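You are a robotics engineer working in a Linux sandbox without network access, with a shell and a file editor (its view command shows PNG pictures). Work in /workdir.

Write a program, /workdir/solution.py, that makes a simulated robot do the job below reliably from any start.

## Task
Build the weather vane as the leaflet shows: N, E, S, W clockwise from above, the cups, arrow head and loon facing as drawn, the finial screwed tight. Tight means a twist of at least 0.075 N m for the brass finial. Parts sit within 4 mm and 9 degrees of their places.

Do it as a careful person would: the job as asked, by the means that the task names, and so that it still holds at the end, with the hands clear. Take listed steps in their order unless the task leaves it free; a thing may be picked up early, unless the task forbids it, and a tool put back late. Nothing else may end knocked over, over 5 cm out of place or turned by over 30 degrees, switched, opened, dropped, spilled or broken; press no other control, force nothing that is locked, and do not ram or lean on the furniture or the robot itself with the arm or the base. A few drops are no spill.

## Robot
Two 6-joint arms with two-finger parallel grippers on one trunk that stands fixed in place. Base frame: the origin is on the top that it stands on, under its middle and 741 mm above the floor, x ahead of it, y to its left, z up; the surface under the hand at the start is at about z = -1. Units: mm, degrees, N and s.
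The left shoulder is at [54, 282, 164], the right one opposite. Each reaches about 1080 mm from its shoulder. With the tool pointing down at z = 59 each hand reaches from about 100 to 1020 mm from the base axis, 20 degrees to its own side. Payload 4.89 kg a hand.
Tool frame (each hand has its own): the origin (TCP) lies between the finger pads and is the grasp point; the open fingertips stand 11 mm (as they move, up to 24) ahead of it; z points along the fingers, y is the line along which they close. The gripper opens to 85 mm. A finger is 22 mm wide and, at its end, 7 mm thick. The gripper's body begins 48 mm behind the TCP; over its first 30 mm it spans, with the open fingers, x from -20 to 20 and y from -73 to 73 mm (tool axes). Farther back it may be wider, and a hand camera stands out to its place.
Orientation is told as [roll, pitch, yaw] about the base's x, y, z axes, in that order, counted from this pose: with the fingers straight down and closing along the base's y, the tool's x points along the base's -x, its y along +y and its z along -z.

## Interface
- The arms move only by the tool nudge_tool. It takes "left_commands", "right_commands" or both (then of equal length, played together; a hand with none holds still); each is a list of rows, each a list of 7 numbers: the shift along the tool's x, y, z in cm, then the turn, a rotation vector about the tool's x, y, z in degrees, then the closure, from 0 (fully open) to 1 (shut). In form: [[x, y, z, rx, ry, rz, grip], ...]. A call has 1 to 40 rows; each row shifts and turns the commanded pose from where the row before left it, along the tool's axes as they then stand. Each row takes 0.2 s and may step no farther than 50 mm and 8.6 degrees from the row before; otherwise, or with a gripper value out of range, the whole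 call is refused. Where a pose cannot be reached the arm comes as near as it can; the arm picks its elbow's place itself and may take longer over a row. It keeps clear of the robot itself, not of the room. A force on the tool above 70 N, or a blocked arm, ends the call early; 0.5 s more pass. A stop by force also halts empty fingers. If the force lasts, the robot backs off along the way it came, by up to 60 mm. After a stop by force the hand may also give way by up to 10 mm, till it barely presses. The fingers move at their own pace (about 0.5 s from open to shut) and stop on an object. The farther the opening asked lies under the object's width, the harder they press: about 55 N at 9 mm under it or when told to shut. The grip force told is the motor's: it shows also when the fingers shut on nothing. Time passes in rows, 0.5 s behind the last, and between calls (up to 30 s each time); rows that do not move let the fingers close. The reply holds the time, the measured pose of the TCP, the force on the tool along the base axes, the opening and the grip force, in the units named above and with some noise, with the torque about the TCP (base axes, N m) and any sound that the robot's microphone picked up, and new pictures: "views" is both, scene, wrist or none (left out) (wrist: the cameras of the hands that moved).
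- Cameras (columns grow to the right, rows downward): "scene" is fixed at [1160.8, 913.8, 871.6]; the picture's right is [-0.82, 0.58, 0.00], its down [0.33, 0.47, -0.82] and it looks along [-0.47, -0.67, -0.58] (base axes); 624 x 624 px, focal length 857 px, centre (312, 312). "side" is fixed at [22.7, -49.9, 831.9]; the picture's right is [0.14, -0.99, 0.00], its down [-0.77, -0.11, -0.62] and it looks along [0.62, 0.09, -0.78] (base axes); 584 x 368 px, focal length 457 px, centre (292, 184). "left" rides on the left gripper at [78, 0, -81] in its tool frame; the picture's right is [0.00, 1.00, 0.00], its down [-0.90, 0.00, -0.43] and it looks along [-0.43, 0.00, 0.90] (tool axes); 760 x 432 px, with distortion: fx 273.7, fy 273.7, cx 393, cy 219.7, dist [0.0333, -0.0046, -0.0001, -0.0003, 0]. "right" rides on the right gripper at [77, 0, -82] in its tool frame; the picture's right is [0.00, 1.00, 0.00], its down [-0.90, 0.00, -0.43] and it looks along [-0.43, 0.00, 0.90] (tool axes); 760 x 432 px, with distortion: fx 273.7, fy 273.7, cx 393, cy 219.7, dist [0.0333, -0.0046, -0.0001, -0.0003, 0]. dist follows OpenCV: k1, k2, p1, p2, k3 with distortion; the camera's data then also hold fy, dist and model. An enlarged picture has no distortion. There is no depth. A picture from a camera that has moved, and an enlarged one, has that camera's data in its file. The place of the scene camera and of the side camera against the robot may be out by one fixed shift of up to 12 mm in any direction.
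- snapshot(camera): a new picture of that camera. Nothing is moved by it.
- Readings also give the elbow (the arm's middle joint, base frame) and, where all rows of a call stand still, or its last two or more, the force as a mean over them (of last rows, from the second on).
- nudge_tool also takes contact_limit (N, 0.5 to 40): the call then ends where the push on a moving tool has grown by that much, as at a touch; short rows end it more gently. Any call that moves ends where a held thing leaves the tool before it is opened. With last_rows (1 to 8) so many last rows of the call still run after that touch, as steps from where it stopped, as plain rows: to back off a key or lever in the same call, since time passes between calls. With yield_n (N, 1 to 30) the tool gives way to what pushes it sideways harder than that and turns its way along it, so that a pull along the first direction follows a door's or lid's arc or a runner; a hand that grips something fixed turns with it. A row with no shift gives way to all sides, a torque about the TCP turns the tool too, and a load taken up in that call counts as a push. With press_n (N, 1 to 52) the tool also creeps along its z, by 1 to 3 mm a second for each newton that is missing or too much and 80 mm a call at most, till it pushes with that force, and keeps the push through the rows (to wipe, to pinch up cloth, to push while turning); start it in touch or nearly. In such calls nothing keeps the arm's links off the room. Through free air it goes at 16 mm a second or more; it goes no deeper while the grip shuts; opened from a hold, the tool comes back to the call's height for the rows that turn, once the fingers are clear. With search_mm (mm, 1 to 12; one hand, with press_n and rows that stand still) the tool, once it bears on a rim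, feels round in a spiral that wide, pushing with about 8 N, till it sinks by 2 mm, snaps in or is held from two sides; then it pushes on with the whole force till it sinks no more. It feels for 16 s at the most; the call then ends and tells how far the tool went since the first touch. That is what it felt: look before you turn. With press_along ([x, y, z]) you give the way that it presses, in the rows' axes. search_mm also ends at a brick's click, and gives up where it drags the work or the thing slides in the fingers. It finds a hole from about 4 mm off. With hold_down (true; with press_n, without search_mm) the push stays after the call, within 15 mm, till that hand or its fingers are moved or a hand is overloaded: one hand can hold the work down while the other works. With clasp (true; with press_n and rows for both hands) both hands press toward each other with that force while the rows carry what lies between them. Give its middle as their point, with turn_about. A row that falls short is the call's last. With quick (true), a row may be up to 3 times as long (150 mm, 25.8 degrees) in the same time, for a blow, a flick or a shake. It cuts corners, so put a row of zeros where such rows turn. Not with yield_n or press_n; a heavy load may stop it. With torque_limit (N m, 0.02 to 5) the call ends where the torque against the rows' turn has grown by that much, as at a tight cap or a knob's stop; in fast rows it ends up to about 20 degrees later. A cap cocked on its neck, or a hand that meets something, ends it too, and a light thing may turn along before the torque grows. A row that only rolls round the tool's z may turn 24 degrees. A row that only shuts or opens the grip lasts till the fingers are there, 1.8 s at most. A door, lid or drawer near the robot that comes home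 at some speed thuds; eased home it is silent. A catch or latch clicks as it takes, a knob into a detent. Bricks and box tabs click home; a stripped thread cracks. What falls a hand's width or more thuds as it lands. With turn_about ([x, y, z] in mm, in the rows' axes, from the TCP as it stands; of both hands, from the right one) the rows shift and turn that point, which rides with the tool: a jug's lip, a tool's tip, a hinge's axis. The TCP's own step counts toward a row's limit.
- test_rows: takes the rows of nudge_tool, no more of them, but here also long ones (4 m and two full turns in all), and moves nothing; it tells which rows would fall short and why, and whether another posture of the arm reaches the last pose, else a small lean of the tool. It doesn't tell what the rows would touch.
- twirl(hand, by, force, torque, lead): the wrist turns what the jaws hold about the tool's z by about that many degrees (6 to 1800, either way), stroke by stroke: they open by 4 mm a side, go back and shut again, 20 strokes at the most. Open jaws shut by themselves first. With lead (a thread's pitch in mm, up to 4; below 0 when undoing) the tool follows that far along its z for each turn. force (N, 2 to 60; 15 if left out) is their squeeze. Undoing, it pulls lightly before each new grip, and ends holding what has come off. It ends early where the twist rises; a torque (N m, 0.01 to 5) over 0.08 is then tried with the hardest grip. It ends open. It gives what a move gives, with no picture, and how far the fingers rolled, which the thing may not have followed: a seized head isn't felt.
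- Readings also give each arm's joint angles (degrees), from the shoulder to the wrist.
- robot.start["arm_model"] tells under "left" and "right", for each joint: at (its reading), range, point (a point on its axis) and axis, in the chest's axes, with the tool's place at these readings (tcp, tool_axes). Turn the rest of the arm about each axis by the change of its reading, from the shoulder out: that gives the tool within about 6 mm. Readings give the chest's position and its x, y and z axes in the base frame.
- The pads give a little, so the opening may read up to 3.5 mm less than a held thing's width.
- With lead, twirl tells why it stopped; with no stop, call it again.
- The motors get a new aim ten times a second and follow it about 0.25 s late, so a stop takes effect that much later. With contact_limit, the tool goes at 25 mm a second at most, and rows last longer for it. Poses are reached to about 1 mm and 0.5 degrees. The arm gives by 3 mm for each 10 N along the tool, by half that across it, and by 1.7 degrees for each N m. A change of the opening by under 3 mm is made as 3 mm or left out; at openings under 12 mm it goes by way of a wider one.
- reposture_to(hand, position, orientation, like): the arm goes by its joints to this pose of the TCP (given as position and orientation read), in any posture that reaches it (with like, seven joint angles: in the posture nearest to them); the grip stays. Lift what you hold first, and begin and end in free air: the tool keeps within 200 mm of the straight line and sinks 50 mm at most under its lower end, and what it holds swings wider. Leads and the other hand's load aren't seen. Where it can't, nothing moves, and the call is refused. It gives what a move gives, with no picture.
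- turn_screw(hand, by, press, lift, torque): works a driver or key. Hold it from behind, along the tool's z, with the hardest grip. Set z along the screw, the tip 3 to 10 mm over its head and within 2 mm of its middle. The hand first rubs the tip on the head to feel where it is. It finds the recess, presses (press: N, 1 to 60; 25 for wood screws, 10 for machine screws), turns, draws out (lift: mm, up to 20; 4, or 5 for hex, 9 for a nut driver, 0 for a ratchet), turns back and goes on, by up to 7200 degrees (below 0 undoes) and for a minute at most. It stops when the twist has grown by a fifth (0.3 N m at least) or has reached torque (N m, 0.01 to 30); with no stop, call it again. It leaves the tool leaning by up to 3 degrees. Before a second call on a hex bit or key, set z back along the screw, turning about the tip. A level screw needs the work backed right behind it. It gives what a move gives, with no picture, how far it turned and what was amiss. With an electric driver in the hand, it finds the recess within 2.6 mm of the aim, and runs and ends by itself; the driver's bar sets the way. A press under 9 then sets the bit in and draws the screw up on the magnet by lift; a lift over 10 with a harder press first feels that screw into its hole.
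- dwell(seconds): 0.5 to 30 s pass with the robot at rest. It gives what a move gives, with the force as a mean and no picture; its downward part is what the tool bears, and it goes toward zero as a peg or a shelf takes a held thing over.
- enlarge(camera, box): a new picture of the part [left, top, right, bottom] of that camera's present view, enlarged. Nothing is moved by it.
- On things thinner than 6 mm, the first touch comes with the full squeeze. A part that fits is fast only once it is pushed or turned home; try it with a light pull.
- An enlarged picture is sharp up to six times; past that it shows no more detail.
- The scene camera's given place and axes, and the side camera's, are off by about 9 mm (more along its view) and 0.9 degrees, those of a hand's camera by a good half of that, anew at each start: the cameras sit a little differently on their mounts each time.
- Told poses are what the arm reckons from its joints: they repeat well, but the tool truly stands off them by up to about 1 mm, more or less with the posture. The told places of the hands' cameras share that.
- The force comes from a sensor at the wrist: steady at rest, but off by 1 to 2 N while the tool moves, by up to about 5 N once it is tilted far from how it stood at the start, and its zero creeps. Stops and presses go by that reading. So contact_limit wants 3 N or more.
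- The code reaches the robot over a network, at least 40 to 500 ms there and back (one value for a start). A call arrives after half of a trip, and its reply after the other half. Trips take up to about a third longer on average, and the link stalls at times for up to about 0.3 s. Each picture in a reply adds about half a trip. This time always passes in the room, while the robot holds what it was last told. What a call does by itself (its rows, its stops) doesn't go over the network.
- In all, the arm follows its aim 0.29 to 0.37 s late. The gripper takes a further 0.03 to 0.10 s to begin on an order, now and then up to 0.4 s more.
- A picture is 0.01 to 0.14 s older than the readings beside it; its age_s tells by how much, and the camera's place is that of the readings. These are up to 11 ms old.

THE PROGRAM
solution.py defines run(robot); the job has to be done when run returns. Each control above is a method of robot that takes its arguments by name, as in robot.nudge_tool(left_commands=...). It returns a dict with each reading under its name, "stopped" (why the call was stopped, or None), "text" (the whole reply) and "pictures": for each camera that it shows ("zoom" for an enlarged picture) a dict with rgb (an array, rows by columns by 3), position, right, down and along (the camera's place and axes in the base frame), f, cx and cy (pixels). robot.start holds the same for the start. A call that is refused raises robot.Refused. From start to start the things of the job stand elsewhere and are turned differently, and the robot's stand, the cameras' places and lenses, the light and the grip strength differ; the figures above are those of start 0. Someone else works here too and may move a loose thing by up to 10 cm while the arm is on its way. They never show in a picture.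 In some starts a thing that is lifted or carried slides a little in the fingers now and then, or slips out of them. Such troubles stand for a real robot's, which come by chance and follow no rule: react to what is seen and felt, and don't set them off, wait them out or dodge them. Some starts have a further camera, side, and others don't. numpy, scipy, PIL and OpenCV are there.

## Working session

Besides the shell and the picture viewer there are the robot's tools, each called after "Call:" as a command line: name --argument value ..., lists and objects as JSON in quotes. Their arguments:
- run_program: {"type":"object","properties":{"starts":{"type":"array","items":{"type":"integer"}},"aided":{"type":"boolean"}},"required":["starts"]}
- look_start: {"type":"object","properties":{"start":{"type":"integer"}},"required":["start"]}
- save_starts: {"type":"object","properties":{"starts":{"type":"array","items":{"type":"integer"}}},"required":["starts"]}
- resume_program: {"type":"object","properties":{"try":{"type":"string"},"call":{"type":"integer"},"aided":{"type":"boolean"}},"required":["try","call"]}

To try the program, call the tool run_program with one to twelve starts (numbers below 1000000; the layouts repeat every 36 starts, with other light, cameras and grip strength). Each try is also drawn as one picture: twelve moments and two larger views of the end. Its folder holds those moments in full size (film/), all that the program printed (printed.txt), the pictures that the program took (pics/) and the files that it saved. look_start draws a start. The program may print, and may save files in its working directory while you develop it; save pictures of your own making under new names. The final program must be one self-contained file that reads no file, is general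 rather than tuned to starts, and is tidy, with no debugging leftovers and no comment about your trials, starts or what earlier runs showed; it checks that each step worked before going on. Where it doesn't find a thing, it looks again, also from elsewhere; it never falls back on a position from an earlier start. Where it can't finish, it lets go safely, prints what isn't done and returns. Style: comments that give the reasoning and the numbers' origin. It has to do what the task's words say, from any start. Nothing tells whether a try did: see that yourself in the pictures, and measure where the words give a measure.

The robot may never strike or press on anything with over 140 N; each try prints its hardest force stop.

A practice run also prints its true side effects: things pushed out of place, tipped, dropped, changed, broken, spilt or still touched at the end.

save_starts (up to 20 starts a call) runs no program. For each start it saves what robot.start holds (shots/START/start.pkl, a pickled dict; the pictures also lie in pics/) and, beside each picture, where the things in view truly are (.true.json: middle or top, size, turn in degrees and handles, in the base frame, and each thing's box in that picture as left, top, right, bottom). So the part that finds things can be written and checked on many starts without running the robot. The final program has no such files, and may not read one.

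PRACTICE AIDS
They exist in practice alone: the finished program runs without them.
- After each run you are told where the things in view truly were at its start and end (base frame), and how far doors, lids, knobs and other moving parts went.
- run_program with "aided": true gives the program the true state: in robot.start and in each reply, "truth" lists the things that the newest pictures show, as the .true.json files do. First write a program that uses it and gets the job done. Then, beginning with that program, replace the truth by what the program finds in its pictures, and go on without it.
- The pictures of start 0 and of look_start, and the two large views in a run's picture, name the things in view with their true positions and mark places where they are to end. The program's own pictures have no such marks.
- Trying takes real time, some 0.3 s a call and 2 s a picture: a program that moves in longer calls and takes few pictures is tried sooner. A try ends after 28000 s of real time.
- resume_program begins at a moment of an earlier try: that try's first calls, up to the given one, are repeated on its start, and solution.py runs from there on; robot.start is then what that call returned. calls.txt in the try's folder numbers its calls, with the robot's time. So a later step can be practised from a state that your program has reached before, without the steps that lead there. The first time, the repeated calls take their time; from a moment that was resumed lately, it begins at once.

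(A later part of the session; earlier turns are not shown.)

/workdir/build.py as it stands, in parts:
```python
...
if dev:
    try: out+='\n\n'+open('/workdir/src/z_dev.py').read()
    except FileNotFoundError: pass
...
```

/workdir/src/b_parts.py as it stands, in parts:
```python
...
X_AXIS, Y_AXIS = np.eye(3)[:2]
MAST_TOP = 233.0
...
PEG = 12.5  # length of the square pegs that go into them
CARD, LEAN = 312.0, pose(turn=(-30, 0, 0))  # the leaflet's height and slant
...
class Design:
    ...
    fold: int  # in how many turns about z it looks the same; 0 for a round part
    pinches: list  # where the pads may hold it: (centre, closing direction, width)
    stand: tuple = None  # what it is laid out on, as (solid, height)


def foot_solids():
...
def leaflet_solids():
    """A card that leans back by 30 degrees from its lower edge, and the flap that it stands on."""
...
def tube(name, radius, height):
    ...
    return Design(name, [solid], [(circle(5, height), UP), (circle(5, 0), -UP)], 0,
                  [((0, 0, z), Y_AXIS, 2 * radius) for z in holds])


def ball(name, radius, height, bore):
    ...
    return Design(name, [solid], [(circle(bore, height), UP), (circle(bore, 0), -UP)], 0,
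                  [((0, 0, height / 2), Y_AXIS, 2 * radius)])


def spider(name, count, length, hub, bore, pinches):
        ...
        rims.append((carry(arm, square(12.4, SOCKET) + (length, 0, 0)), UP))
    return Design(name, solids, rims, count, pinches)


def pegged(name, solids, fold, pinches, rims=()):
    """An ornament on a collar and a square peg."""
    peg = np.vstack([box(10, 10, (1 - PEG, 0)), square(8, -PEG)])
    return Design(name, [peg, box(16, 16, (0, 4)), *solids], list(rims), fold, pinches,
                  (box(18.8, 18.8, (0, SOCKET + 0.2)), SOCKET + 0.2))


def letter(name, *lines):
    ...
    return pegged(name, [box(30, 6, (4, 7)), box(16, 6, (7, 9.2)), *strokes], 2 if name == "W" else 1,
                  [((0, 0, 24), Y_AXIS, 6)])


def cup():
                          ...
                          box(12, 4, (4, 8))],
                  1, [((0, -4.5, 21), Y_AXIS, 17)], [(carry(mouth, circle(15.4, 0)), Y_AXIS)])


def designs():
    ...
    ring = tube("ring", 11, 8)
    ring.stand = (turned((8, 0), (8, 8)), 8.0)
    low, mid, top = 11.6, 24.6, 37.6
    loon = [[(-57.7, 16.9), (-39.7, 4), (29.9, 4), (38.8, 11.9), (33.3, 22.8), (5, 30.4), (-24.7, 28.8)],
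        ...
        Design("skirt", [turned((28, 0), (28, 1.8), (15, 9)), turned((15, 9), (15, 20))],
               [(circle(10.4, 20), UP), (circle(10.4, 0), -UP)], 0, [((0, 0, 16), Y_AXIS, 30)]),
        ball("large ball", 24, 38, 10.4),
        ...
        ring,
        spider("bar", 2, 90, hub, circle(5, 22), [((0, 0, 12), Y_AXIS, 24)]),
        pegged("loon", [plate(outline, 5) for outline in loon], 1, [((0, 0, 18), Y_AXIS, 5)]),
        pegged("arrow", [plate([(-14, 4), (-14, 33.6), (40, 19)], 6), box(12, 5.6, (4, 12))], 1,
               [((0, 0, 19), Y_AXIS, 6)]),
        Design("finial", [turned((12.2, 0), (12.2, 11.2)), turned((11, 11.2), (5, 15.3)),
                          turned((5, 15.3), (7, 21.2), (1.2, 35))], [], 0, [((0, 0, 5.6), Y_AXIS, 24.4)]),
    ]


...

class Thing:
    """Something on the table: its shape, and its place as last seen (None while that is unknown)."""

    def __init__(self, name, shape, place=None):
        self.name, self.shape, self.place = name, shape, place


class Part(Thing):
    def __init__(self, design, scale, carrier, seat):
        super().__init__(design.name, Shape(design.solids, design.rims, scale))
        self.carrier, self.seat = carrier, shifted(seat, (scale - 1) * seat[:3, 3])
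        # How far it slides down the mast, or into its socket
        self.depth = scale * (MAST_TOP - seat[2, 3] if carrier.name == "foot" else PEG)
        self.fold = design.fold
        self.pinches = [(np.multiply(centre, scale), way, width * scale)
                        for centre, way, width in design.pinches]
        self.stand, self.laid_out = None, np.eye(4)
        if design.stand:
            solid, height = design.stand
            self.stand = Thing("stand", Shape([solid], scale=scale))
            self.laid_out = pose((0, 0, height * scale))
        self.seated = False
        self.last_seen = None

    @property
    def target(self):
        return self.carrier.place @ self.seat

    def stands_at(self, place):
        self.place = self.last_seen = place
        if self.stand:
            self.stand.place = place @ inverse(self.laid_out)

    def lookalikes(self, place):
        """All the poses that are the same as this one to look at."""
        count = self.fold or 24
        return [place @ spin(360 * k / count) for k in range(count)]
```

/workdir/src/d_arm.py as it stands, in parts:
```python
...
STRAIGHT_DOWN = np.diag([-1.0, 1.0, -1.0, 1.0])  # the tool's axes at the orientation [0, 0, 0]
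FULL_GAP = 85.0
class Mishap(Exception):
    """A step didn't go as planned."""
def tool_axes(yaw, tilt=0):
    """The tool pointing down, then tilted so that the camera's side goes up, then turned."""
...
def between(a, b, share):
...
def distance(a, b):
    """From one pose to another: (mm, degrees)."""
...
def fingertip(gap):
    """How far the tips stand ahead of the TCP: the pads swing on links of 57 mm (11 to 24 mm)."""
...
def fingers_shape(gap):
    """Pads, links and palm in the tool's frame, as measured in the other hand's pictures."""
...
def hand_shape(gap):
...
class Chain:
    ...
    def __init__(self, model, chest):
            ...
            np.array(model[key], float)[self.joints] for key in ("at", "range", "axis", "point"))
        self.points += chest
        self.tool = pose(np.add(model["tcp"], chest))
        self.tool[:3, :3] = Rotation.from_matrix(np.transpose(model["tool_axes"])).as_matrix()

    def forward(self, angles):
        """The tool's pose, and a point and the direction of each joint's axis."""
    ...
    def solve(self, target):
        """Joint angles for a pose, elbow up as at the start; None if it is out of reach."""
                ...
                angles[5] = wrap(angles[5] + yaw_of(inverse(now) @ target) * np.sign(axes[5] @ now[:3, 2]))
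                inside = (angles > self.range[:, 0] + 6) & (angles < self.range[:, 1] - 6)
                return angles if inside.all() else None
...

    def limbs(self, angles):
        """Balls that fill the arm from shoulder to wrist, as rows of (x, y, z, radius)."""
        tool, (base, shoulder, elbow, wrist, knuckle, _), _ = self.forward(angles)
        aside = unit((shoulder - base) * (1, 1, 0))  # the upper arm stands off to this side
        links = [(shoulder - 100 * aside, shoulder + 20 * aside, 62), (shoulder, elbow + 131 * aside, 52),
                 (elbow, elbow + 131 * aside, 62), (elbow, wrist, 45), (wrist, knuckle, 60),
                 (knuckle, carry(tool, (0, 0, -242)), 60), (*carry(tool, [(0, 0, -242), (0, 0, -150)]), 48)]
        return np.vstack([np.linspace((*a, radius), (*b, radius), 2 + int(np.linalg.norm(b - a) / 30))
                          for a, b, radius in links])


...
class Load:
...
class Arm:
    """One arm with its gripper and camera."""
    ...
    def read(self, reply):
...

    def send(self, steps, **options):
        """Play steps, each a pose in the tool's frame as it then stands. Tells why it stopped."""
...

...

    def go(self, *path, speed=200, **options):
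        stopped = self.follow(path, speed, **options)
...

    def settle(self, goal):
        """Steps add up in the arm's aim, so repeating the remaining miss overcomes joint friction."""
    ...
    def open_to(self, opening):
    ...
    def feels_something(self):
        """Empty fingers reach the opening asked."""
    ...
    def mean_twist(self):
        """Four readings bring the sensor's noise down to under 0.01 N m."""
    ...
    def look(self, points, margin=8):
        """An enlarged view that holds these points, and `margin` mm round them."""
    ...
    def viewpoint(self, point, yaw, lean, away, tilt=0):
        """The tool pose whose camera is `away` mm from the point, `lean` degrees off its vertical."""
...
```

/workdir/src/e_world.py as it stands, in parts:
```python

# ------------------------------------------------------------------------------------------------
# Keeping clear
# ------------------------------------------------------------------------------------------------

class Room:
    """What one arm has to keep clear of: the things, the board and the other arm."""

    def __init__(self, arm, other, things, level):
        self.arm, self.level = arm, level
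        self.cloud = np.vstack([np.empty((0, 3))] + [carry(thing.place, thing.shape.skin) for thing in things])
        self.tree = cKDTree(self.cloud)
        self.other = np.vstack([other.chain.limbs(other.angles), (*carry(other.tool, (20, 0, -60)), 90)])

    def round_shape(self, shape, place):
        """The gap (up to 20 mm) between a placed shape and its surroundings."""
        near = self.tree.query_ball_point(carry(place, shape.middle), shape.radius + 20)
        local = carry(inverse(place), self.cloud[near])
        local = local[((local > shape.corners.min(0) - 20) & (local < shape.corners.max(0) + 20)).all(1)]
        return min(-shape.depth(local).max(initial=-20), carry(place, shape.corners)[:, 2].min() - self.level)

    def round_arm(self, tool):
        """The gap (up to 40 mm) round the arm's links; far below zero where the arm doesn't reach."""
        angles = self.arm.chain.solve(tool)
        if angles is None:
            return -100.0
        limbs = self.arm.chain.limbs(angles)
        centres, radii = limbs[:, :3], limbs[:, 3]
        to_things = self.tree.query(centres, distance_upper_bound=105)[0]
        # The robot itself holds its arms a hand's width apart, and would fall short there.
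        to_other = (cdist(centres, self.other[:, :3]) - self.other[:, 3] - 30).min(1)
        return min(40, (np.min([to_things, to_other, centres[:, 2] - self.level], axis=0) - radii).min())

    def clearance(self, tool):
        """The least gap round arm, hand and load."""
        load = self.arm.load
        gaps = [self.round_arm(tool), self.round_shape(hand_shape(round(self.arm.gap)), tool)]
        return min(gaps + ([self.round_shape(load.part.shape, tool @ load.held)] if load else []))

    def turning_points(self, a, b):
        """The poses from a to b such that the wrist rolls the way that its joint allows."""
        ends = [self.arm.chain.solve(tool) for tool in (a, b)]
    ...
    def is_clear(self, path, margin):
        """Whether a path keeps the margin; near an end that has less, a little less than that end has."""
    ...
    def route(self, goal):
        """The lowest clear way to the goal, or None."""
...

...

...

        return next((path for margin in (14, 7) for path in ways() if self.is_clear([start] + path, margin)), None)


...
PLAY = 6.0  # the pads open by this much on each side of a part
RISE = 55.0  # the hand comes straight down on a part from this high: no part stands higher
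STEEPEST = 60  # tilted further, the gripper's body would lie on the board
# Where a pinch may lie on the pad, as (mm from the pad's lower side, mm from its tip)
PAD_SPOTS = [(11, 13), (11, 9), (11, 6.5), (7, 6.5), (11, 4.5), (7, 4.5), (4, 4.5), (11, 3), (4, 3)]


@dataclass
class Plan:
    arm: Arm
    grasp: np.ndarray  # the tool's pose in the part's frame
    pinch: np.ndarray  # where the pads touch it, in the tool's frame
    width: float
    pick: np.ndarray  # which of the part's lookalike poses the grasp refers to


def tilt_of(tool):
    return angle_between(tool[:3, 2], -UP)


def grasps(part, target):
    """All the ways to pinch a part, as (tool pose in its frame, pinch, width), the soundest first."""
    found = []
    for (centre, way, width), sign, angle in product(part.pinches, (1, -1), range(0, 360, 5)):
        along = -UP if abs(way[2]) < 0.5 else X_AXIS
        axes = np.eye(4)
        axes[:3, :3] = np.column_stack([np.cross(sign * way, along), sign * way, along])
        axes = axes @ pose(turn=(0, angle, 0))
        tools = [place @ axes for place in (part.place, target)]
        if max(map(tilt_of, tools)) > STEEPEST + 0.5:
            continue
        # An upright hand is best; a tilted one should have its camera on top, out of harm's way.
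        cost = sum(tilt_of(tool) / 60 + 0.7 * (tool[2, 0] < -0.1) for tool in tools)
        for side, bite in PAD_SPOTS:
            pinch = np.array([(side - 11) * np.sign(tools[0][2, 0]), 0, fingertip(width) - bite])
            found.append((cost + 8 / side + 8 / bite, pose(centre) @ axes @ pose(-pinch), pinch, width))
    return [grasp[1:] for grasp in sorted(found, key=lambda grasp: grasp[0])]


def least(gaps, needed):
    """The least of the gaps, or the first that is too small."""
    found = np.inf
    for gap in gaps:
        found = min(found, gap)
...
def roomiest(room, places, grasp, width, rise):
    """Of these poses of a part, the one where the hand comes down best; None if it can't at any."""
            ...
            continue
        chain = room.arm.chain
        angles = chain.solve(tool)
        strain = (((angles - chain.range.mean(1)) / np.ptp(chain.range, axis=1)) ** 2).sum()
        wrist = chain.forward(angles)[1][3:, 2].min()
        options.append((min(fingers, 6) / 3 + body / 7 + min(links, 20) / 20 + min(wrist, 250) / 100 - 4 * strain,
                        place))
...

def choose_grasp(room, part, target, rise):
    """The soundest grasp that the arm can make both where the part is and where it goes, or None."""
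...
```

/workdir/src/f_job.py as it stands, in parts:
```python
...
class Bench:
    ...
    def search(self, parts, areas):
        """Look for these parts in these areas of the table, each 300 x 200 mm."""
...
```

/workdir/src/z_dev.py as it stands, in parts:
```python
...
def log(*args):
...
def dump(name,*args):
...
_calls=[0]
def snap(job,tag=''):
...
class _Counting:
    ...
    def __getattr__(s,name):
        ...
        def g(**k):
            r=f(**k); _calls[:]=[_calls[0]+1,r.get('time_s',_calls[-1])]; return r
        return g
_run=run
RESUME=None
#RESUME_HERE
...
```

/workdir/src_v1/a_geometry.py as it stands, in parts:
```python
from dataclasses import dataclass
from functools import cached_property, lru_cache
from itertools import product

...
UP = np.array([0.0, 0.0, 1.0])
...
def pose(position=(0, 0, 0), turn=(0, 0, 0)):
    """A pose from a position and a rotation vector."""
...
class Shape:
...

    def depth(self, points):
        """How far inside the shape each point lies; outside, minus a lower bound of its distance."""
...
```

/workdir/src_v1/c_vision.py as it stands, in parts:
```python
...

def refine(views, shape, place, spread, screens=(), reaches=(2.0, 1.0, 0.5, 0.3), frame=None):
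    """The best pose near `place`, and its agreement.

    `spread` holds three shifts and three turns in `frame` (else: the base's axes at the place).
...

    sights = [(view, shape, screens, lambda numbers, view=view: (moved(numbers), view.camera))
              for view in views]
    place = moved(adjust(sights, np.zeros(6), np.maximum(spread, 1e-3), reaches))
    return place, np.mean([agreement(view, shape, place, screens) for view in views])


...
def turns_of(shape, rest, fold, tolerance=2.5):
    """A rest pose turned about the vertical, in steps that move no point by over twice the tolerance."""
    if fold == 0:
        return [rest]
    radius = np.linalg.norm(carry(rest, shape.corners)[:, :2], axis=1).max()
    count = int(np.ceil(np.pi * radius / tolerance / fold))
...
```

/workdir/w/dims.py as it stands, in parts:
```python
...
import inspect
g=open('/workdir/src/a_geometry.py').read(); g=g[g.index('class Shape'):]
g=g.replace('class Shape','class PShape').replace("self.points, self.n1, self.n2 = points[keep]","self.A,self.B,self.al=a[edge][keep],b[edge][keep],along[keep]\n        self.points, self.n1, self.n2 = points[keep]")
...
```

```bash
cd /workdir/w && cat > t11.py <<'E'
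from fake import *
import collections,re
out=pickle.load(open(glob.glob('../runs/022*/probe.pkl')[0],'rb')); b=bench(2)
def feat(arm,T):
    q=arm.chain.solve(T)
    if q is None: return None
    tool,(base,sh,el,wr,kn,_),_=arm.chain.forward(q)
    aside=unit((sh-base)*(1,1,0))
    def balls(ls): return np.vstack([np.linspace((*a,r),(*b,r),2+int(np.linalg.norm(b-a)/15)) for a,b,r in ls])
    inner=balls([(base*(1,1,0),base,62),(base,sh+10*aside,62),(sh,el+131*aside,52)])
    outer=balls([(wr,kn,45),(kn,carry(tool,(0,0,-242)),45),(*carry(tool,[(0,0,-242),(0,0,-150)]),45)])
    d1=(cdist(inner[:,:3],outer[:,:3])-inner[:,3:]-outer[:,3]).min()
    H=hand_shape(17)
    d2=(-H.depth(carry(inverse(tool),inner[:,:3]))-inner[:,3]).min()
    fore=balls([(el,wr,40)])
    d3=(-H.depth(carry(inverse(tool),fore[:,:3]))-fore[:,3]).min()
    return np.r_[d1,d2,d3,q[:5],el+131*aside]
ok=[];bad=[]
for side,ps,r,_ in out:
    arm=getattr(b,side); m=re.search(r'\(row (\d+): ([^;]*); short by ([\d.]+) mm and ([\d.]+)',r['text'])
    k=int(m.group(1)) if m else 7
    for T in ps[max(1,k-2):k]:
        f=feat(arm,T)
        if f is not None: ok.append(f)
    if m: bad.append((side[0],m.group(2)[:9],m.group(3),m.group(4),feat(arm,ps[k])))
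np.set_printoptions(precision=0)
ok=np.array(ok); print(len(ok),ok.min(0),ok.max(0)); print(np.percentile(ok[:,:3],[0.5,1,2,5],axis=0))
rest=[x for x in bad if x[4] is not None and x[4][:3].min()>25]
print(len(bad),sum(x[4] is None for x in bad),np.sort([x[4][:3].min() for x in bad if x[4] is not None]))
for x in rest: print(*x)
E
python3 t11.py
```

```text
1032 [  50.  -14.   -6. -117.  -76.   63.   19.   30. -332. -596.  267.] [295. 332. 122.  77.  38. 158. 227. 150. 328. 607. 589.]
[[ 56.  13.   3.]
 [ 71.  20.   5.]
 [ 84.  26.   9.]
 [105.  39.  16.]]
65 3 [-41. -32. -28. -25. -16. -15. -14. -13. -13. -13. -12. -12. -10. -10. -10.  -9.  -8.  -6.  -6.  -5.  -5.  -3.  -3.  -2.  -1.   3.   4.   4.   5.   5.   5.  11.  12.  13.  17.  20.  23.  24.  24.
  29.  29.  33.  36.  38.  39.  43.  48.  53.  55.  58.  67.  68.  70.  73.  73.  74.  75.  75.  76.  78.  92. 105.]
r the arm w 24.0 26.0 [135.  92. 102. -51. -70. 142.  79.  40. -86. -23. 308.]
r the arm w 39.0 8.0 [151. 114.  68. -82. -61. 141. 117.  64. 143. -32. 369.]
r the arm w 6.0 1.0 [129.  48.  73. -50. -53. 140.  87.  90. -56. -71. 417.]
r joint 6 a 31.0 16.0 [224.  67.  72. -64. -56. 119.  63.  90.  28. -43. 402.]
r the arm w 23.0 4.0 [169.  85.  70. -52. -68. 137.  92.  81. -77. -26. 323.]
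r the arm w 32.0 10.0 [262. 110.  39. -58. -61. 114.  68. 110. -21. -31. 368.]
r the arm w 19.0 3.0 [ 120.   43.   70.  -49.  -71.  145.   96.   78. -101.  -27.  302.]
r joint 6 a 55.0 27.0 [ 202.  159.   75.  -52.  -19.  130.  112.   90.   84. -228.  567.]
r joint 6 a 39.0 25.0 [ 127.   79.   73.  -28.  -35.  145.  110.   90.  -92. -184.  512.]
r joint 6 a 68.0 25.0 [  91.   96.   75.  -61.  -17.  151.  135.   90.  121. -246.  571.]
r joint 6 a 22.0 26.0 [105. 125. 112. -71. -63. 149. 123.  38.  65. -18. 358.]
l joint 6 a 38.0 28.0 [214. 101.  76. -43. -38. 128.  90.  90. -35. 140. 499.]
l the arm w 39.0 4.0 [207.  53.  63. -98. -60. 119.  50.  66. 249.  75. 377.]
l the arm c 36.0 16.0 [ 99. 115.  78. -91. -71. 150. 120.  59. 208.  21. 300.]
l the arm w 17.0 2.0 [107.  29.  74. -58. -56. 144.  87.  90. -13.  48. 400.]
l the arm w 11.0 3.0 [175. 163.  33. -46. -57. 136. 121. 119. -88.  66. 393.]
l the arm w 31.0 7.0 [140.  29.  71. -54. -59. 136.  77.  90. -42.  45. 385.]
l joint 6 a 76.0 24.0 [175. 123.  58. -62.  -1. 136. 112. 101. 177. 347. 589.]
l joint 6 a 36.0 20.0 [273. 102.  74. -58. -48. 108.  60.  90.   6.  78. 447.]
l the arm w 3.0 1.0 [ 95.  38.  73. -43. -50. 149.  98.  90. -86.  96. 435.]
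l the arm w 13.0 3.0 [140.  36.  69. -44. -56. 137.  81.  90. -97.  75. 400.]
l joint 6 a 33.0 23.0 [ 178.   73.   73.  -38.  -47.  134.   86.   90. -101.  118.  452.]
l the arm w 26.0 28.0 [101.  55.  91. -87. -72. 140.  55.  41. 174.   9. 297.]
```

```bash
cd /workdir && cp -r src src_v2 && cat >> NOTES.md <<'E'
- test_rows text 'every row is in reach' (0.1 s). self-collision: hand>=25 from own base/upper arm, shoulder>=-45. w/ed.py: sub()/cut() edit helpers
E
python3 - <<'E'
import sys; sys.path.insert(0,'w')
from ed import *
sub('a_geometry.py',('from itertools import product','from itertools import islice, product'),
('''    def depth(self, points):''','''    def resting(self, side):
        """Its pose as it lies on the level 0, on the face of its hull that is towards this side."""
        planes = ConvexHull(self.corners).equations
        nearness = (planes[:, :3] @ side) / -(planes[:, :3] @ self.skin.mean(0) + planes[:, 3])
        *normal, offset = planes[nearness.argmax()]
        axis = np.cross(UP, normal) + (0, 1e-9, 0)
        return pose((0, 0, -offset), unit(axis) * angle_between(normal, -UP))

    def depth(self, points):'''))
sub('b_parts.py',
('''    stand: tuple = None  # what it is laid out on, as (solid, height)
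''','''    sides: list  # on which of them it may come to lie when it falls
    stand: tuple = None  # what it is laid out on, as (solid, height)
    length: float = 0.0  # of a part whose two ends are alike
'''),
('''    pinches: list  # where the pads may hold it: (centre, closing direction, width)''','''    pinches: list  # where the pads may hold it, the best first: (centre, closing direction, width)'''),
('''[((0, 0, z), Y_AXIS, 2 * radius) for z in holds])''','''[((0, 0, z), Y_AXIS, 2 * radius) for z in holds], [X_AXIS], length=height)'''),
('''[((0, 0, height / 2), Y_AXIS, 2 * radius)])''','''[((0, 0, height / 2), Y_AXIS, 2 * radius)],
                  [(np.cos(a), 0, np.sin(a)) for a in (angle[:6] + angle[1:7]) / 2], length=height)'''),
('''    return Design(name, solids, rims, count, pinches)''','''    return Design(name, solids, rims, count, pinches, [UP, Y_AXIS] if count == 2 else [UP])'''),
('''def pegged(name, solids, fold, pinches, rims=()):
    """An ornament on a collar and a square peg."""
''','''def pegged(name, solids, fold, pinches, rims=(), sides=(Y_AXIS, -Y_AXIS)):
    """An ornament on a collar and a square peg. Lying flat, it can be taken by these too."""
'''),
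('''    return Design(name, [peg, box(16, 16, (0, 4)), *solids], list(rims), fold, pinches,
''','''    pinches = [*pinches, ((0, 6, 2), X_AXIS, 16), ((0, -6, 2), X_AXIS, 16), ((0, 0, -8), X_AXIS, 10)]
    return Design(name, [peg, box(16, 16, (0, 4)), *solids], list(rims), fold, pinches, list(sides),
'''),
('''[((0, 0, 24), Y_AXIS, 6)])''','''[((0, 0, 24), Y_AXIS, 6), ((0, 0, 5.5), X_AXIS, 30)])'''),
('''1, [((0, -4.5, 21), Y_AXIS, 17)], [(carry(mouth, circle(15.4, 0)), Y_AXIS)])''','''1, [((0, -4.5, 21), Y_AXIS, 17), ((0, 2, 23), X_AXIS, 34)],
                  [(carry(mouth, circle(15.4, 0)), Y_AXIS)], (Y_AXIS, -Y_AXIS, X_AXIS, -X_AXIS))'''),
('''    ring.stand = (turned((8, 0), (8, 8)), 8.0)
''','''    ring.stand, ring.sides = (turned((8, 0), (8, 8)), 8.0), [-UP, X_AXIS]
'''),
('''[((0, 0, 12), Y_AXIS, 24)]),''','''[((0, 0, 12), Y_AXIS, 24), ((0, 0, 17), X_AXIS, 24)]),'''),
('''[((0, 0, 19), Y_AXIS, 6)]),''','''[((0, 0, 19), Y_AXIS, 6), ((13, 0, 19), X_AXIS, 54)]),'''),
('''0, [((0, 0, 16), Y_AXIS, 30)]),''','''0, [((0, 0, 16), Y_AXIS, 30)], [UP, X_AXIS + UP]),'''),
('''(1.2, 35))], [], 0, [((0, 0, 5.6), Y_AXIS, 24.4)]),''','''(1.2, 35))], [], 0,
               [((0, 0, 5.6), Y_AXIS, 24.4)], [(1, 0, -0.3), (1, 0, 0.6)]),'''))
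cut('b_parts.py','class Thing:',None,'''class Thing:
    """Something on the table: its shape, and its place as last seen (None while that is unknown)."""

    def __init__(self, name, shape, place=None, fold=1, carrier=None):
        self.name, self.shape, self.place, self.fold, self.carrier = name, shape, place, fold, carrier

    @property
    def middle(self):
        return carry(self.place, self.shape.middle)

    @property
    def corners(self):
        return carry(self.place, self.shape.corners)


def is_upright(place):
    return angle_between(place[:3, 2], UP) < 25


class Part(Thing):
    def __init__(self, design, scale, carrier, seat):
        super().__init__(design.name, Shape(design.solids, design.rims, scale), None, design.fold, carrier)
        self.seat = shifted(seat, (scale - 1) * seat[:3, 3])
        # How far it slides down the mast, or into its socket
        self.depth = scale * (MAST_TOP - seat[2, 3] if carrier.name == "foot" else PEG)
        self.pinches = [(np.multiply(centre, scale), way, width * scale) for centre, way, width in design.pinches]
        self.flips = [np.eye(4)] + [pose((0, 0, design.length * scale), (0, 180, 0))] * (design.length > 0)
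        self.stand, laid_out = None, np.eye(4)
        if design.stand:
            solid, height = design.stand
            self.stand, laid_out = Thing("stand", Shape([solid], scale=scale)), pose((0, 0, height * scale))
        self.rests = [laid_out] + [self.shape.resting(side) for side in design.sides]
        self.last_seen = None
        self.seated = False

    @property
    def target(self):
        return self.carrier.place @ self.seat

    def is_over_target(self, place):
        return is_upright(place) and np.linalg.norm((place - self.target)[:2, 3]) < 6

    def footing(self, place):
        """The stand that hides its lower end where it is laid out, as a list of (shape, pose)."""
        return [(self.stand.shape, place @ inverse(self.rests[0]))] if self.stand and is_upright(place) else []

    def stands_at(self, place):
        self.place = self.last_seen = place
        for _, where in self.footing(place):
            self.stand.place = where

    def lookalikes(self, place):
        """The poses, turned about its own z, that are the same as this one to look at."""
        count = self.fold or 24
        return [place @ spin(360 * k / count) for k in range(count)]
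''')
sub('c_vision.py',('''    if fold == 0:
        return [rest]
''','''    fold = fold if abs(rest[2, 2]) > 0.99 else 1
    if fold == 0:
        return [rest]
'''),
('''def refine(views, shape, place, spread, screens=(), reaches=(2.0, 1.0, 0.5, 0.3), frame=None):
    """The best pose near `place`, and its agreement.
''','''def narrowing(first, last=0.3):
    """Reaches that shrink from round to round."""
    return [reach for reach in (15, 12, 10, 8, 6, 4, 3, 2, 1, 0.5, 0.3) if last <= reach <= first]


def refine(sights, shape, place, spread, reaches=narrowing(2), frame=None):
    """The best pose near `place`, and its agreement. Here a sight is (view, screens).
'''),
('''    sights = [(view, shape, screens, lambda numbers, view=view: (moved(numbers), view.camera))
              for view in views]
    place = moved(adjust(sights, np.zeros(6), np.maximum(spread, 1e-3), reaches))
    return place, np.mean([agreement(view, shape, place, screens) for view in views])
''','''    place = moved(adjust([(view, shape, screens, lambda numbers, view=view: (moved(numbers), view.camera))
                          for view, screens in sights], np.zeros(6), np.maximum(spread, 1e-3), reaches))
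    return place, np.mean([agreement(view, shape, place, screens) for view, screens in sights])


def best_fit(sights, shape, places, spread, reaches=narrowing(2), frame=None):
    return max((refine(sights, shape, place, spread, reaches, frame) for place in places),
               key=lambda fit: fit[1], default=(None, 0.0))
'''))
sub('d_arm.py',
('''        self.points += chest
''','''        self.points += chest
        self.allowed = self.range + (4, -4)
        self.allowed[1, 0] = -45  # leaning back farther, the elbow nears the other arm and the room behind
'''),
('(angles > self.range[:, 0] + 6) & (angles < self.range[:, 1] - 6)','(angles > self.allowed[:, 0]) & (angles < self.allowed[:, 1])'),
('''        """Balls that fill the arm from shoulder to wrist, as rows of (x, y, z, radius)."""''','''        """Balls that fill the arm, as rows of (x, y, z, radius): its first links from the base, or all."""'''),
('def limbs(self, angles):','def limbs(self, angles, count=None):'),
('''        links = [(shoulder - 100 * aside, shoulder + 20 * aside, 62), (shoulder, elbow + 131 * aside, 52),
                 (elbow, elbow + 131 * aside, 62), (elbow, wrist, 45), (wrist, knuckle, 60),
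''','''        links = [(base - 50 * UP, base, 62), (base, shoulder + 20 * aside, 62), (shoulder, elbow + 131 * aside, 52),
                 (elbow, elbow + 131 * aside, 62), (elbow, wrist, 45), (wrist, knuckle, 60),
'''),
('for a, b, radius in links])','for a, b, radius in links[:count]])'),
('''    pinch: np.ndarray  # where the pads touch it, in the tool's frame
''','''    pinch: np.ndarray  # where the pads touch it, in the tool's frame
    tries: int = 0
'''))
cut('d_arm.py','    def send(self','    def go(self','''    def commands(self, steps):
        """The rows for steps, each of which is a pose in the tool's frame as it then stands."""
        return {f"{self.side}_commands": [[*map(float, np.r_[step[:3, 3] / 10, turn_of(step)]),
                                           1 - self.opening / FULL_GAP] for step in steps]}

    def send(self, steps, **options):
        """Play the steps, and tell why the robot stopped, if it did."""
        for first in range(0, len(steps), 40):
            reply = self.read(self.robot.nudge_tool(**self.commands(steps[first:first + 40]), **options))
            if reply["stopped"]:
                log("   stop:", "touch" if "as much as was asked" in reply["stopped"] else reply["stopped"][:70])  # dev
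                return reply["stopped"]
        return None

    def steps(self, path, speed):
        """Straight from pose to pose, at up to `speed` mm/s and 40 degrees/s."""
        poses = [self.tool]
        for goal in path:
            start = poses[-1]
            mm, degrees = distance(start, goal)
            count = max(int(np.ceil(max(mm / (0.2 * speed), degrees / 8))), 1)
            # Fast legs begin and end with a half step, so that the arm doesn't cut the corners.
            shares = (np.arange(count) + 0.5) / count if speed > 50 and count > 1 else np.arange(1, count) / count
            poses += [between(start, goal, share) for share in shares] + [goal]
        return [inverse(a) @ b for a, b in zip(poses, poses[1:])]

    def reaches(self, path):
        """Ask the robot, which knows its own body best. It takes 40 rows, so steps are joined."""
        steps = self.steps(path, 240)
        size = len(steps) // 40 + 1
        joined = [reduce(np.matmul, steps[first:first + size]) for first in range(0, len(steps), size)]
        return "fall short" not in self.robot.test_rows(**self.commands(joined))["text"]

    def follow(self, path, speed=200, **options):
        return self.send(self.steps(path, speed), **options)

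''')
sub('a_geometry.py',('cached_property, lru_cache','cached_property, lru_cache, reduce'))
sub('e_world.py',
('''        return min(40, (np.min([to_things, to_other, centres[:, 2] - self.level], axis=0) - radii).min())
''','''        own = self.arm.chain.limbs(angles, 5)
        to_itself = (-hand_shape(round(self.arm.gap)).depth(carry(inverse(tool), own[:, :3])) - own[:, 3]).min()
        return min(40, 3 * (to_itself - 15),
                   (np.min([to_things, to_other, centres[:, 2] - self.level], axis=0) - radii).min())
'''),
('''        # The robot itself holds its arms a hand's width apart, and would fall short there.
''','''        # The robot holds its own parts some way apart, and would fall short there.
'''),
('''        return next((path for margin in (14, 7) for path in ways() if self.is_clear([start] + path, margin)), None)''',
'''        return next((path for margin in (14, 7) for path in ways()
                     if self.is_clear([start] + path, margin) and self.arm.reaches(path)), None)'''))
cut('e_world.py','# Where a pinch may lie','def least','''# Where a pinch may lie on the pad, as (mm from the pad's lower side, mm from its tip)
PAD_SPOTS = [(11, 13), (11, 9), (11, 6.5), (7, 6.5), (11, 4.5), (7, 4.5), (4, 4.5), (11, 3), (4, 3), (3, 2.5), (2, 2)]


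@dataclass
class Plan:
    arm: Arm
    grasp: np.ndarray  # the tool's pose in the part's frame
    pinch: np.ndarray  # where the pads touch it, in the tool's frame
    width: float
    pick: np.ndarray  # the part's pose now and where it goes, out of the equally good ones
    put: np.ndarray


def tilt_of(tool):
    return angle_between(tool[:3, 2], -UP)


def grasps(part, target):
    """All the ways to pinch a part, as (its pose, tool pose in its frame, pinch, width), the soundest first."""
    place, found = part.place, []
    if not part.fold:  # a round part is thought of as turned so that its y is level
        place = place @ spin(np.degrees(np.arctan2(place[2, 1], place[2, 0])))
    for flip, (rank, (centre, way, width)), sign, angle in product(
            part.flips, enumerate(part.pinches), (1, -1), range(0, 360, 5)):
        axes = np.eye(4)
        axes[:3, :3] = np.column_stack([np.cross(UP, sign * way), sign * way, -UP])
        axes = axes @ pose(turn=(0, angle, 0))
        pick, put = place @ flip @ axes, target @ axes
        if max(tilt_of(pick), tilt_of(put)) > STEEPEST + 0.5:
            continue
        # An upright hand is best; a tilted one should have its camera on top, out of harm's way.
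        cost = 0.6 * rank + (tilt_of(pick) + tilt_of(put)) / 60 + 0.6 * (pick[2, 0] < -0.1) + (put[2, 0] < -0.1)
        for side, bite in PAD_SPOTS:
            pinch = np.array([(side - 11) * np.sign(pick[2, 0]), 0, fingertip(width) - bite])
            found.append((cost + 8 / side + 8 / bite, place @ flip, pose(centre) @ axes @ pose(-pinch), pinch, width))
    return [grasp[1:] for grasp in sorted(found, key=lambda grasp: grasp[0])]


''')
cut('e_world.py','def choose_grasp',None,'''def choose_grasp(room, part, targets, rise):
    """The soundest grasp that the arm can make where the part is and at one of the targets, or None.

    The targets differ only by turns about the vertical.
    """
    for place, grasp, pinch, width in grasps(part, targets[0]):
        itself = carry(inverse(grasp), part.shape.skin)
        lowest = carry(place @ grasp, hand_shape(round(width)).corners)[:, 2].min()
        if lowest < room.level + 1 or hand_shape(round(width + 2.5)).depth(itself).max() > -0.4:
            continue
        picks = [pick for pick in part.lookalikes(place) if tilt_of(pick @ grasp) < tilt_of(place @ grasp) + 5]
        pick = roomiest(room, picks, grasp, width, RISE + 15)
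        put = None if pick is None else roomiest(room, targets, grasp, width, rise)
        if put is not None:
            return Plan(room.arm, grasp, pinch, width, pick, put)
    return None
''')
open('src/f_job.py','w').write('''

# ------------------------------------------------------------------------------------------------
# Finding things
# ------------------------------------------------------------------------------------------------

SURE = 0.65  # a right pose has three quarters of its edges or more in the picture, a wrong one about half
BOARD = 5.0  # the board's thickness
# How far a pose may be off, as three shifts (mm) and three turns (degrees)
ON_LEVEL = (3, 3, 0.1, 0.02, 0.02, 6)
ANY_WAY = (3, 3, 3, 6, 6, 6)
ON_MAST = (0.7, 0.7, 0.7, 3, 3, 6)  # arms have play: they turn, and tip towards their heavier side
IN_SEAT = (2, 2, 0.3, 2, 2, 5)
ALL_ROUND = (0, 40, -40, 80, -80, 120, -120, 160, -160)


def grid(frame, x, y, step):
    """Points in a frame's level plane; x and y are (from, to)."""
    return carry(frame, [(a, b, 0) for a in np.arange(*x, step) for b in np.arange(*y, step)])


def round_about(point, reach, step):
    return grid(pose(point), (-reach, reach + 1), (-reach, reach + 1), step)


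def placed(things):
    return [(thing.shape, thing.place) for thing in things]


class Bench:
    """The two arms, and what they know of the table."""

    def __init__(self, robot):
        self.robot = robot
        self.arms = self.right, self.left = Arm(robot, "right"), Arm(robot, "left")
        self.worker = self.right  # the arm that the leaflet has made room for
        # Till the foot is measured: a middling size of the kit, and a board ahead on the robot's level.
        self.scale, self.board = 0.96, pose((500, 0, BOARD)) @ spin(90)
        self.foot = Thing("foot", Shape(foot_solids(), scale=self.scale, step=2), fold=4)
        self.leaflet = Thing("leaflet", Shape(leaflet_solids(), scale=self.scale, step=6))
        self.leaflet_home = None
        self.parts = []

    def things(self, without=()):
        stands = [part.stand for part in self.parts if part.stand]
        return [thing for thing in (self.foot, self.leaflet, *self.parts, *stands)
                if thing.place is not None and thing not in without]

    def other(self, arm):
        return self.left if arm is self.right else self.right

    def room(self, arm, without=(), level=np.inf):
        return Room(arm, self.other(arm), self.things(without), min(level, self.board[2, 3]))

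    # Moving about. One arm works at a time, while the other is parked.

    def parking(self, arm):
        """High up and drawn in, with the shoulder swung back from the leaflet."""
        return shifted(tool_axes(0), (140, 235 if arm is self.left else -235, 700))

    def park(self, arm):
        if distance(arm.tool, self.parking(arm))[0] > 10:
            self.drive(arm, self.room(arm).route(self.parking(arm)))

    def drive(self, arm, path):
        if path is None:
            raise Mishap(f"the {arm.side} arm has no clear way")
        arm.go(*path, speed=150 if arm.load else 240)

    def travel(self, arm, goal):
        self.park(self.other(arm))
        path = self.room(arm).route(goal)
        if path is None:
            self.park(arm)
            path = self.room(arm).route(goal)
        self.drive(arm, path)

    def travel_to_any(self, arms, goals):
        """Bring the first arm that can to the first of its goals(arm) with room. Tells which, or None."""
        for arm in arms:
            self.park(self.other(arm))
            room = self.room(arm)
            for goal in goals(arm):
                path = room.clearance(goal) >= 12 and room.route(goal)
                if path:
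                    self.drive(arm, path)
                    return arm
        return None

    def nearest_first(self, point):
        """Each arm has its half of the board; the middle goes to the one that is at work."""
        if self.worker.load:
            return [self.worker]
        border = 100 if self.worker is self.right else -100
        return self.arms if carry(inverse(self.board), point)[0] < border else self.arms[::-1]

    def face(self, point, aways, leans, yaws=ALL_ROUND, suits=lambda arm, tool: True):
        """Point a hand's camera at a point. Tells which arm's, or None. The camera leans by 25 degrees itself."""
        def goals(arm):
            tools = (arm.viewpoint(point, yaw, lean, away, 25 - lean)
                     for away, lean, yaw in product(aways, leans, yaws))
            return (tool for tool in tools if suits(arm, tool))

        return self.travel_to_any(self.nearest_first(point), goals)

    # Looking at a thing whose place is roughly known

    def screens(self, arm, thing, tool=None):
        """What may hide a thing from this arm's camera: the fingers, their load, the things near the ray."""
        tool = arm.tool if tool is None else tool
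        ray = np.linspace((tool @ arm.mount)[:3, 3], thing.middle, 30)
        near = [other for other in self.things([thing])
                if cdist(ray, [other.middle]).min() < other.shape.radius + thing.shape.radius]
        load = [(arm.load.part.shape, tool @ arm.load.held)] if arm.load else []
        return [(fingers_shape(round(arm.gap)), tool), *load, *placed(near)]

    def shown(self, arm, thing, tool):
        """The share of a thing's outline that the camera would see with the tool at this pose."""
        return Outline(View(arm.lens), thing.shape, thing.place, self.screens(arm, thing, tool),
                       tool @ arm.mount, most=150).shown

    def sight(self, arm, thing, margin=8):
        return arm.look(thing.corners, margin), self.screens(arm, thing)

    def sights(self, thing, leans=(35, 50, 20), yaws=ALL_ROUND, margin=8):
        """Go round a thing, and give a sight of it from each side from which enough of it shows."""
        away = 170 + 1.5 * thing.shape.radius
        while yaws:
            arm = self.face(thing.middle, (away, away + 90), leans, yaws,
                            lambda arm, tool: self.shown(arm, thing, tool) > (0.3 if thing is self.foot else 0.6))
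            if not arm:
                return
            yield self.sight(arm, thing, margin)
            yaws = [yaw for yaw in yaws if abs(wrap(yaw - yaw_of(arm.tool @ STRAIGHT_DOWN))) > 60]

    def track(self, arm, thing, spread, reach, leeway=None):
        """See where a piece of the vane is now, with all that it carries. Tells whether it was seen.

        With a leeway (mm) it is also sought that far away and turned any way.
        """
        here = [self.sight(arm, thing)] if self.shown(arm, thing, arm.tool) > 0.25 else []
        for view, screens in islice(chain(here, self.sights(thing, margin=8 + (leeway or 0))), 4):
            place, score = refine([(view, screens)], thing.shape, thing.place, spread, narrowing(reach))
            if score < SURE and leeway is not None:
                turns = [spin(yaw_of(thing.place) + yaw / thing.fold) for yaw in range(-180, 180, 3 * thing.fold)]
                found = candidates(view, thing.shape, turns, round_about(thing.place[:3, 3], leeway, 4), tolerance=4)
                place, score = best_fit([(view, screens)], thing.shape, [place for _, place in found], spread,
                                        narrowing(reach))
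            log("  track", thing.name, score, *(() if place is None else (inverse(thing.place) @ place, view, thing.shape, place)))  # dev
            if score >= SURE:
                motion = place @ inverse(thing.place)
                for part in self.parts:
                    if part.seated and thing in (part.carrier, part.carrier.carrier):
                        part.place = motion @ part.place
                thing.place = place
                return True
        return False

    # The leaflet, the foot and the cameras

    def find_leaflet(self):
        """Look back at it from high up. It stands close before the shoulders, so it is sought first."""
        arm, shape = self.right, self.leaflet.shape
        table = pose((0, 0, self.board[2, 3] - BOARD))
        for y, yaw in ((-100, 0), (20, 15), (-180, -15), (120, 30)):
            if not self.travel_to_any([arm], lambda _: [shifted(tool_axes(yaw, 38), (380, y, 480))]):
                continue
            view = arm.look(box((90, 380), (-420, 420), (0, 200)))
            turns = [spin(yaw) for yaw in range(60, 121, 2)]
            found = candidates(view, shape, turns, grid(table, (170, 420), (-300, 320), 6), tolerance=8, most=6)
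            spread = (15, 15, 0.2, 0.1, 0.1, 3) if self.foot.place is not None else (15, 15, 5, 1, 0.7, 3)
            place, score = best_fit([(view, [(fingers_shape(round(arm.gap)), arm.tool)])], shape,
                                    [place for _, place in found], spread, (15, 10, 6, 4, 2))
            log("leaflet", score, place, view, shape)  # dev
            if score > SURE:
                self.leaflet.place = place
                return
        raise Mishap("the leaflet is not to be seen")

    def find_foot(self):
        """Look over the table from high up, where nothing on it can be in the way."""
        arm, shape = self.right, self.foot.shape
        for x, y in ((0, 0), (-200, 0), (0, -130), (200, 0)):
            area = self.board @ pose((x, y, 0))
            if not self.travel_to_any([arm], lambda _: [arm.viewpoint(area[:3, 3], yaw, 15, 500) for yaw in ALL_ROUND]):
                continue
            view = arm.look(carry(area, box(520, 340, 0)))
            spots = grid(area, (-220, 220), (-130, 130), 4)
            for _, place in candidates(view, shape, turns_of(shape, np.eye(4), 4, 4), spots, tolerance=4):
                place, _ = refine([(view, ())], shape, place, (8, 8, 8, 0.5, 0.5, 6), narrowing(6, 2))
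                close = arm.look(carry(place, shape.corners))
                # The camera isn't calibrated yet, so this fit is left free to tilt and rise.
                if refine([(close, ())], shape, place, (9, 9, 25, 1.5, 1.5, 3), narrowing(6, 0.5))[1] > SURE:
                    # Of the plate's four sides, the one towards the robot and the leaflet is north.
                    self.foot.place = pose(place[:3, 3]) @ spin(90 + wrap(yaw_of(place) - 90, 90))
                    return
        raise Mishap("the foot is not to be seen")

    def calibrate(self, arm):
        """See the bare foot from five sides: only the camera's true mounting fits all the views.

        The first arm to do so also measures the foot's place and the kit's size.
        """
        first = arm is self.right
        middle = carry(self.foot.place, (0, 0, 100))
        shape, sights = Shape(foot_solids(), step=2), []
        for yaw, lean, tilt in ((0, 10, 0), (90, 25, 0), (120, 45, -25), (-60, 25, 0), (-90, 8, 50)):
            if not self.travel_to_any([arm], lambda _: [
                    arm.viewpoint(middle, (yaw + turn) * (1 if first else -1), lean, away, tilt)
                    for away in (330, 400) for turn in (0, 25, -25, 50, -50, 75, -75, 100, -100)]):
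                continue
            view = arm.look(self.foot.corners, margin=12)

            def poses(numbers, view=view):
                place = pose(numbers[:3]) @ spin(numbers[3]) @ np.diag([*[numbers[4]] * 3, 1])
                return place, view.told @ pose(numbers[5:8], numbers[8:])

            sights.append((view, shape, [(fingers_shape(round(arm.gap)), arm.tool)], poses))
        start = [*self.foot.place[:3, 3], yaw_of(self.foot.place), self.scale, *[0] * 6]
        spread = [*((10, 10, 10, 2, 0.04) if first else (0.3, 0.3, 0.3, 0.2, 0.001)), 6, 6, 9, 0.6, 0.6, 0.6]
        numbers = adjust(sights, start, spread, (12, 10, 8, 6, 4, 3, 2, 1.5, 1, 0.7, 0.5))
        scores = []
        for view, _, screens, poses in sights:
            place, view.camera = poses(numbers)
            scores.append(agreement(view, shape, place, screens))
        log("cal", np.round(scores, 2), numbers.round(3).tolist())  # dev
        if len(scores) < 4 or min(scores) < SURE - 0.1:
            raise Mishap(f"the {arm.side} camera's views of the foot don't agree")
        arm.mounting_error = pose(numbers[5:8], numbers[8:])
        if first:
            self.scale = numbers[4]
            self.board = self.foot.place = pose(numbers[:3]) @ spin(numbers[3])
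            self.foot.shape = Shape(foot_solids(), scale=self.scale, step=2)
            self.leaflet.shape = Shape(leaflet_solids(), scale=self.scale, step=6)

    def move_leaflet(self, goal):
        """Carry it by its top edge, just off the table: dragged, it would dig its corner in."""
        arm, leaflet = self.right, self.leaflet
        grasp = LEAN @ pose((0, 1, CARD * self.scale - 4)) @ STRAIGHT_DOWN
        back, lift = pose((0, 0, -48)), pose((0, 0, 12))
        for _ in range(4):
            if distance(leaflet.place, goal)[0] < 12:
                return
            self.travel(arm, leaflet.place @ grasp @ back)
            arm.open_to(40)
            if not arm.follow([leaflet.place @ grasp], contact_limit=5):
                arm.open_to(0)
                level = arm.tool[2, 3]
                if not arm.follow([lift @ arm.tool], speed=40):
                    arm.follow([lift @ goal @ grasp], contact_limit=8)
                log("card", arm.gap, arm.force)  # dev
                arm.follow([shifted(arm.tool, (0, 0, level - arm.tool[2, 3]))], speed=10, contact_limit=5)
                arm.open_to(40)
                leaflet.place = arm.tool @ inverse(grasp)
            arm.go(arm.tool @ back)
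            arm.open_to(FULL_GAP)
            self.find_leaflet()
        if distance(leaflet.place, goal)[0] > 30:
            raise Mishap("the leaflet can't be moved")

    def make_room(self, arm):
        """Move the leaflet sideways if this arm's shoulder would brush it over its half of the board."""
        side, other = (1 if arm is self.left else -1), self.other(arm)
        spots = [(390, 110, 20), (390, -170, 20), (150, 110, 0), (0, -170, 20), (-90, -90, 100), (-90, 90, 100)]
        postures = [(arm, shifted(tool_axes(0), carry(self.board, (side * x, y, z)))) for x, y, z in spots]
        solved = [(a, a.chain.solve(tool)) for a, tool in postures + [(other, self.parking(other))]]
        limbs = np.vstack([a.chain.limbs(angles) for a, angles in solved if angles is not None])
        skin = cKDTree(self.leaflet.shape.skin)
        places = [self.leaflet.place] + [self.leaflet_home @ pose((x, 0, 0))
                                         for x in sorted(range(-250, 251, 10), key=abs)]
        gaps = np.array([(skin.query(carry(inverse(place), limbs[:, :3]))[0] - limbs[:, 3]).min()
                         for place in places])
        if gaps[0] < min(25, gaps.max() - 10):
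            log("room", arm.side, gaps[0], gaps.max())  # dev
            self.move_leaflet(places[np.argmax(gaps > min(45, gaps.max() - 3))])
        self.worker = arm

    # The parts as they are laid out

    def survey(self):
        """Look over the board in six pictures, each for 300 x 200 mm."""
        tiles = []
        for x, y in product((300, 0, -300), (-120, 80)):
            area = self.board @ pose((x, y, 0))
            arm = self.face(area[:3, 3], [480], (25, 35, 45))
            if arm:
                view = arm.look(carry(area, box(400, 260, (0, 50))))
                tiles.append((view, grid(area, (-150, 150), (-100, 100), 3)))
        dump("survey", tiles, self.board, self.scale)  # dev
        # A part may look much like another, or like a bit of a larger one. So the clearest matches
        # are taken first, and the rest are sought again with those masked.
        for enough in (0.8, 0.55):
            known, fits = placed(self.things()), []
            for part in {part.name: part for part in self.parts if part.place is None}.values():
                turns = turns_of(part.shape, part.rests[0], part.fold)
                found = [(score, view, place) for view, spots in tiles
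                         for score, place in candidates(view, part.shape, turns, spots, known, most=4)]
                for _, view, place in sorted(found, key=lambda fit: -fit[0])[:6]:
                    place, score = refine([(view, part.footing(place))], part.shape, place, ON_LEVEL, narrowing(3, 0.5))
                    if score > enough:
                        fits.append((score + part.shape.radius / 500, part.name, place))
            for score, name, place in sorted(fits, key=lambda fit: -fit[0]):
                part = next((part for part in self.parts if part.name == name and part.place is None), None)
                if part and self.is_vacant(part, place):
                    part.stands_at(place)
                    log("found", part.name, score - part.shape.radius / 500, inverse(self.board) @ place)  # dev
        self.read_letters([part for part in self.parts if part.name in "NESW"])

    def is_vacant(self, part, place):
        """Whether, seen from above, no other thing takes up this place."""
        taken = cKDTree(np.vstack([carry(other.place, other.shape.skin)[:, :2] for other in self.things([part])]))
        return np.mean(taken.query(carry(place, part.shape.skin)[:, :2])[0] < 2) < 0.1

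    def read_letters(self, letters):
        """From above the letters look alike: see each from the front, and try all of them both ways round."""
        fits = []
        for found in (part for part in letters if part.place is not None):
            yaws = [wrap(yaw_of(found.place) - 90, 180) + turn for turn in (0, 30, -30, 180, 150, -150)]
            for sight in islice(self.sights(found, (50, 40), yaws), 1):
                fits.append([best_fit([sight], part.shape, [found.place, found.place @ spin(180)], ON_LEVEL)
                             for part in letters])
                log("letter", [fit[1] for fit in fits[-1]], sight[0], letters[np.argmax([f[1] for f in fits[-1]])].shape, max(fits[-1], key=lambda f: f[1])[0])  # dev
        for part in letters:
            part.place = None
        scores = np.array([[score for _, score in row] for row in fits]).reshape(-1, len(letters))
        for spot, which in zip(*linear_sum_assignment(-scores)):
            if scores[spot, which] > SURE:
                letters[which].stands_at(fits[spot][which][0])

    # Parts that have fallen, or been moved

    def find(self, part):
        """Look for it ever farther from where it was last seen, then once more from the other side."""
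        near = (self.board if part.last_seen is None else part.last_seen)[:3, 3] * (1, 1, 0) + UP * self.board[2, 3]
        table = grid(self.board, (-440, 441), (-200, 241), 220)
        points = [near, *sorted(table, key=lambda point: np.linalg.norm(point - near))]
        for turn, point in product((0, 130), points):
            arm = self.face(point, (400, 480), (25, 40), [yaw + turn for yaw in ALL_ROUND])
            if not arm:
                continue
            view = arm.look(point + box(280, 280, (0, 40)))
            self.check_neighbours(arm, view, point)
            # It may have come to lie on the foot or against another part, so these are masked only once.
            known = [thing for thing in self.things([part.stand]) if not turn or thing.name == part.name]
            fits = [refine([(view, part.footing(place))], part.shape, place, ANY_WAY, narrowing(3, 0.5))
                    for place in self.guesses(view, part, round_about(point, 130, 3), placed(known), 2.5, 2)]
            fits.sort(key=lambda fit: -fit[1])
            log("  seek", part.name, [fit[1] for fit in fits], *((inverse(self.board) @ fits[0][0], view, part.shape, fits[0][0]) if fits else ()))  # dev
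            tried = [thing.middle for thing in self.things() if thing.name == part.name]
            for place, score in fits[:4]:
                middle = carry(place, part.shape.middle)
                if score > SURE - 0.12 and all(np.linalg.norm(middle - other) > 15 for other in tried):
                    tried.append(middle)
                    if self.confirm(part, place):
                        return
        raise Mishap(f"the {part.name} is not to be seen")

    @staticmethod
    def guesses(view, part, spots, known, tolerance, most):
        """The best matches for each way in which the part can lie."""
        return [place for rest in part.rests for _, place in candidates(
            view, part.shape, turns_of(part.shape, rest, part.fold, tolerance), spots, known, tolerance, most)]

    def check_neighbours(self, arm, view, point):
        """What falls may knock other parts away."""
        for part in self.parts:
            if part.place is None or part.seated or np.linalg.norm(part.middle - point) > 180:
                continue
            screens = self.screens(arm, part)
            if Outline(view, part.shape, part.place, screens).shown > 0.5:
                if refine([(view, screens)], part.shape, part.place, ON_LEVEL)[1] < SURE - 0.12:
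                    log("!! gone", part.name)  # dev
                    part.place = None

    def confirm(self, part, place):
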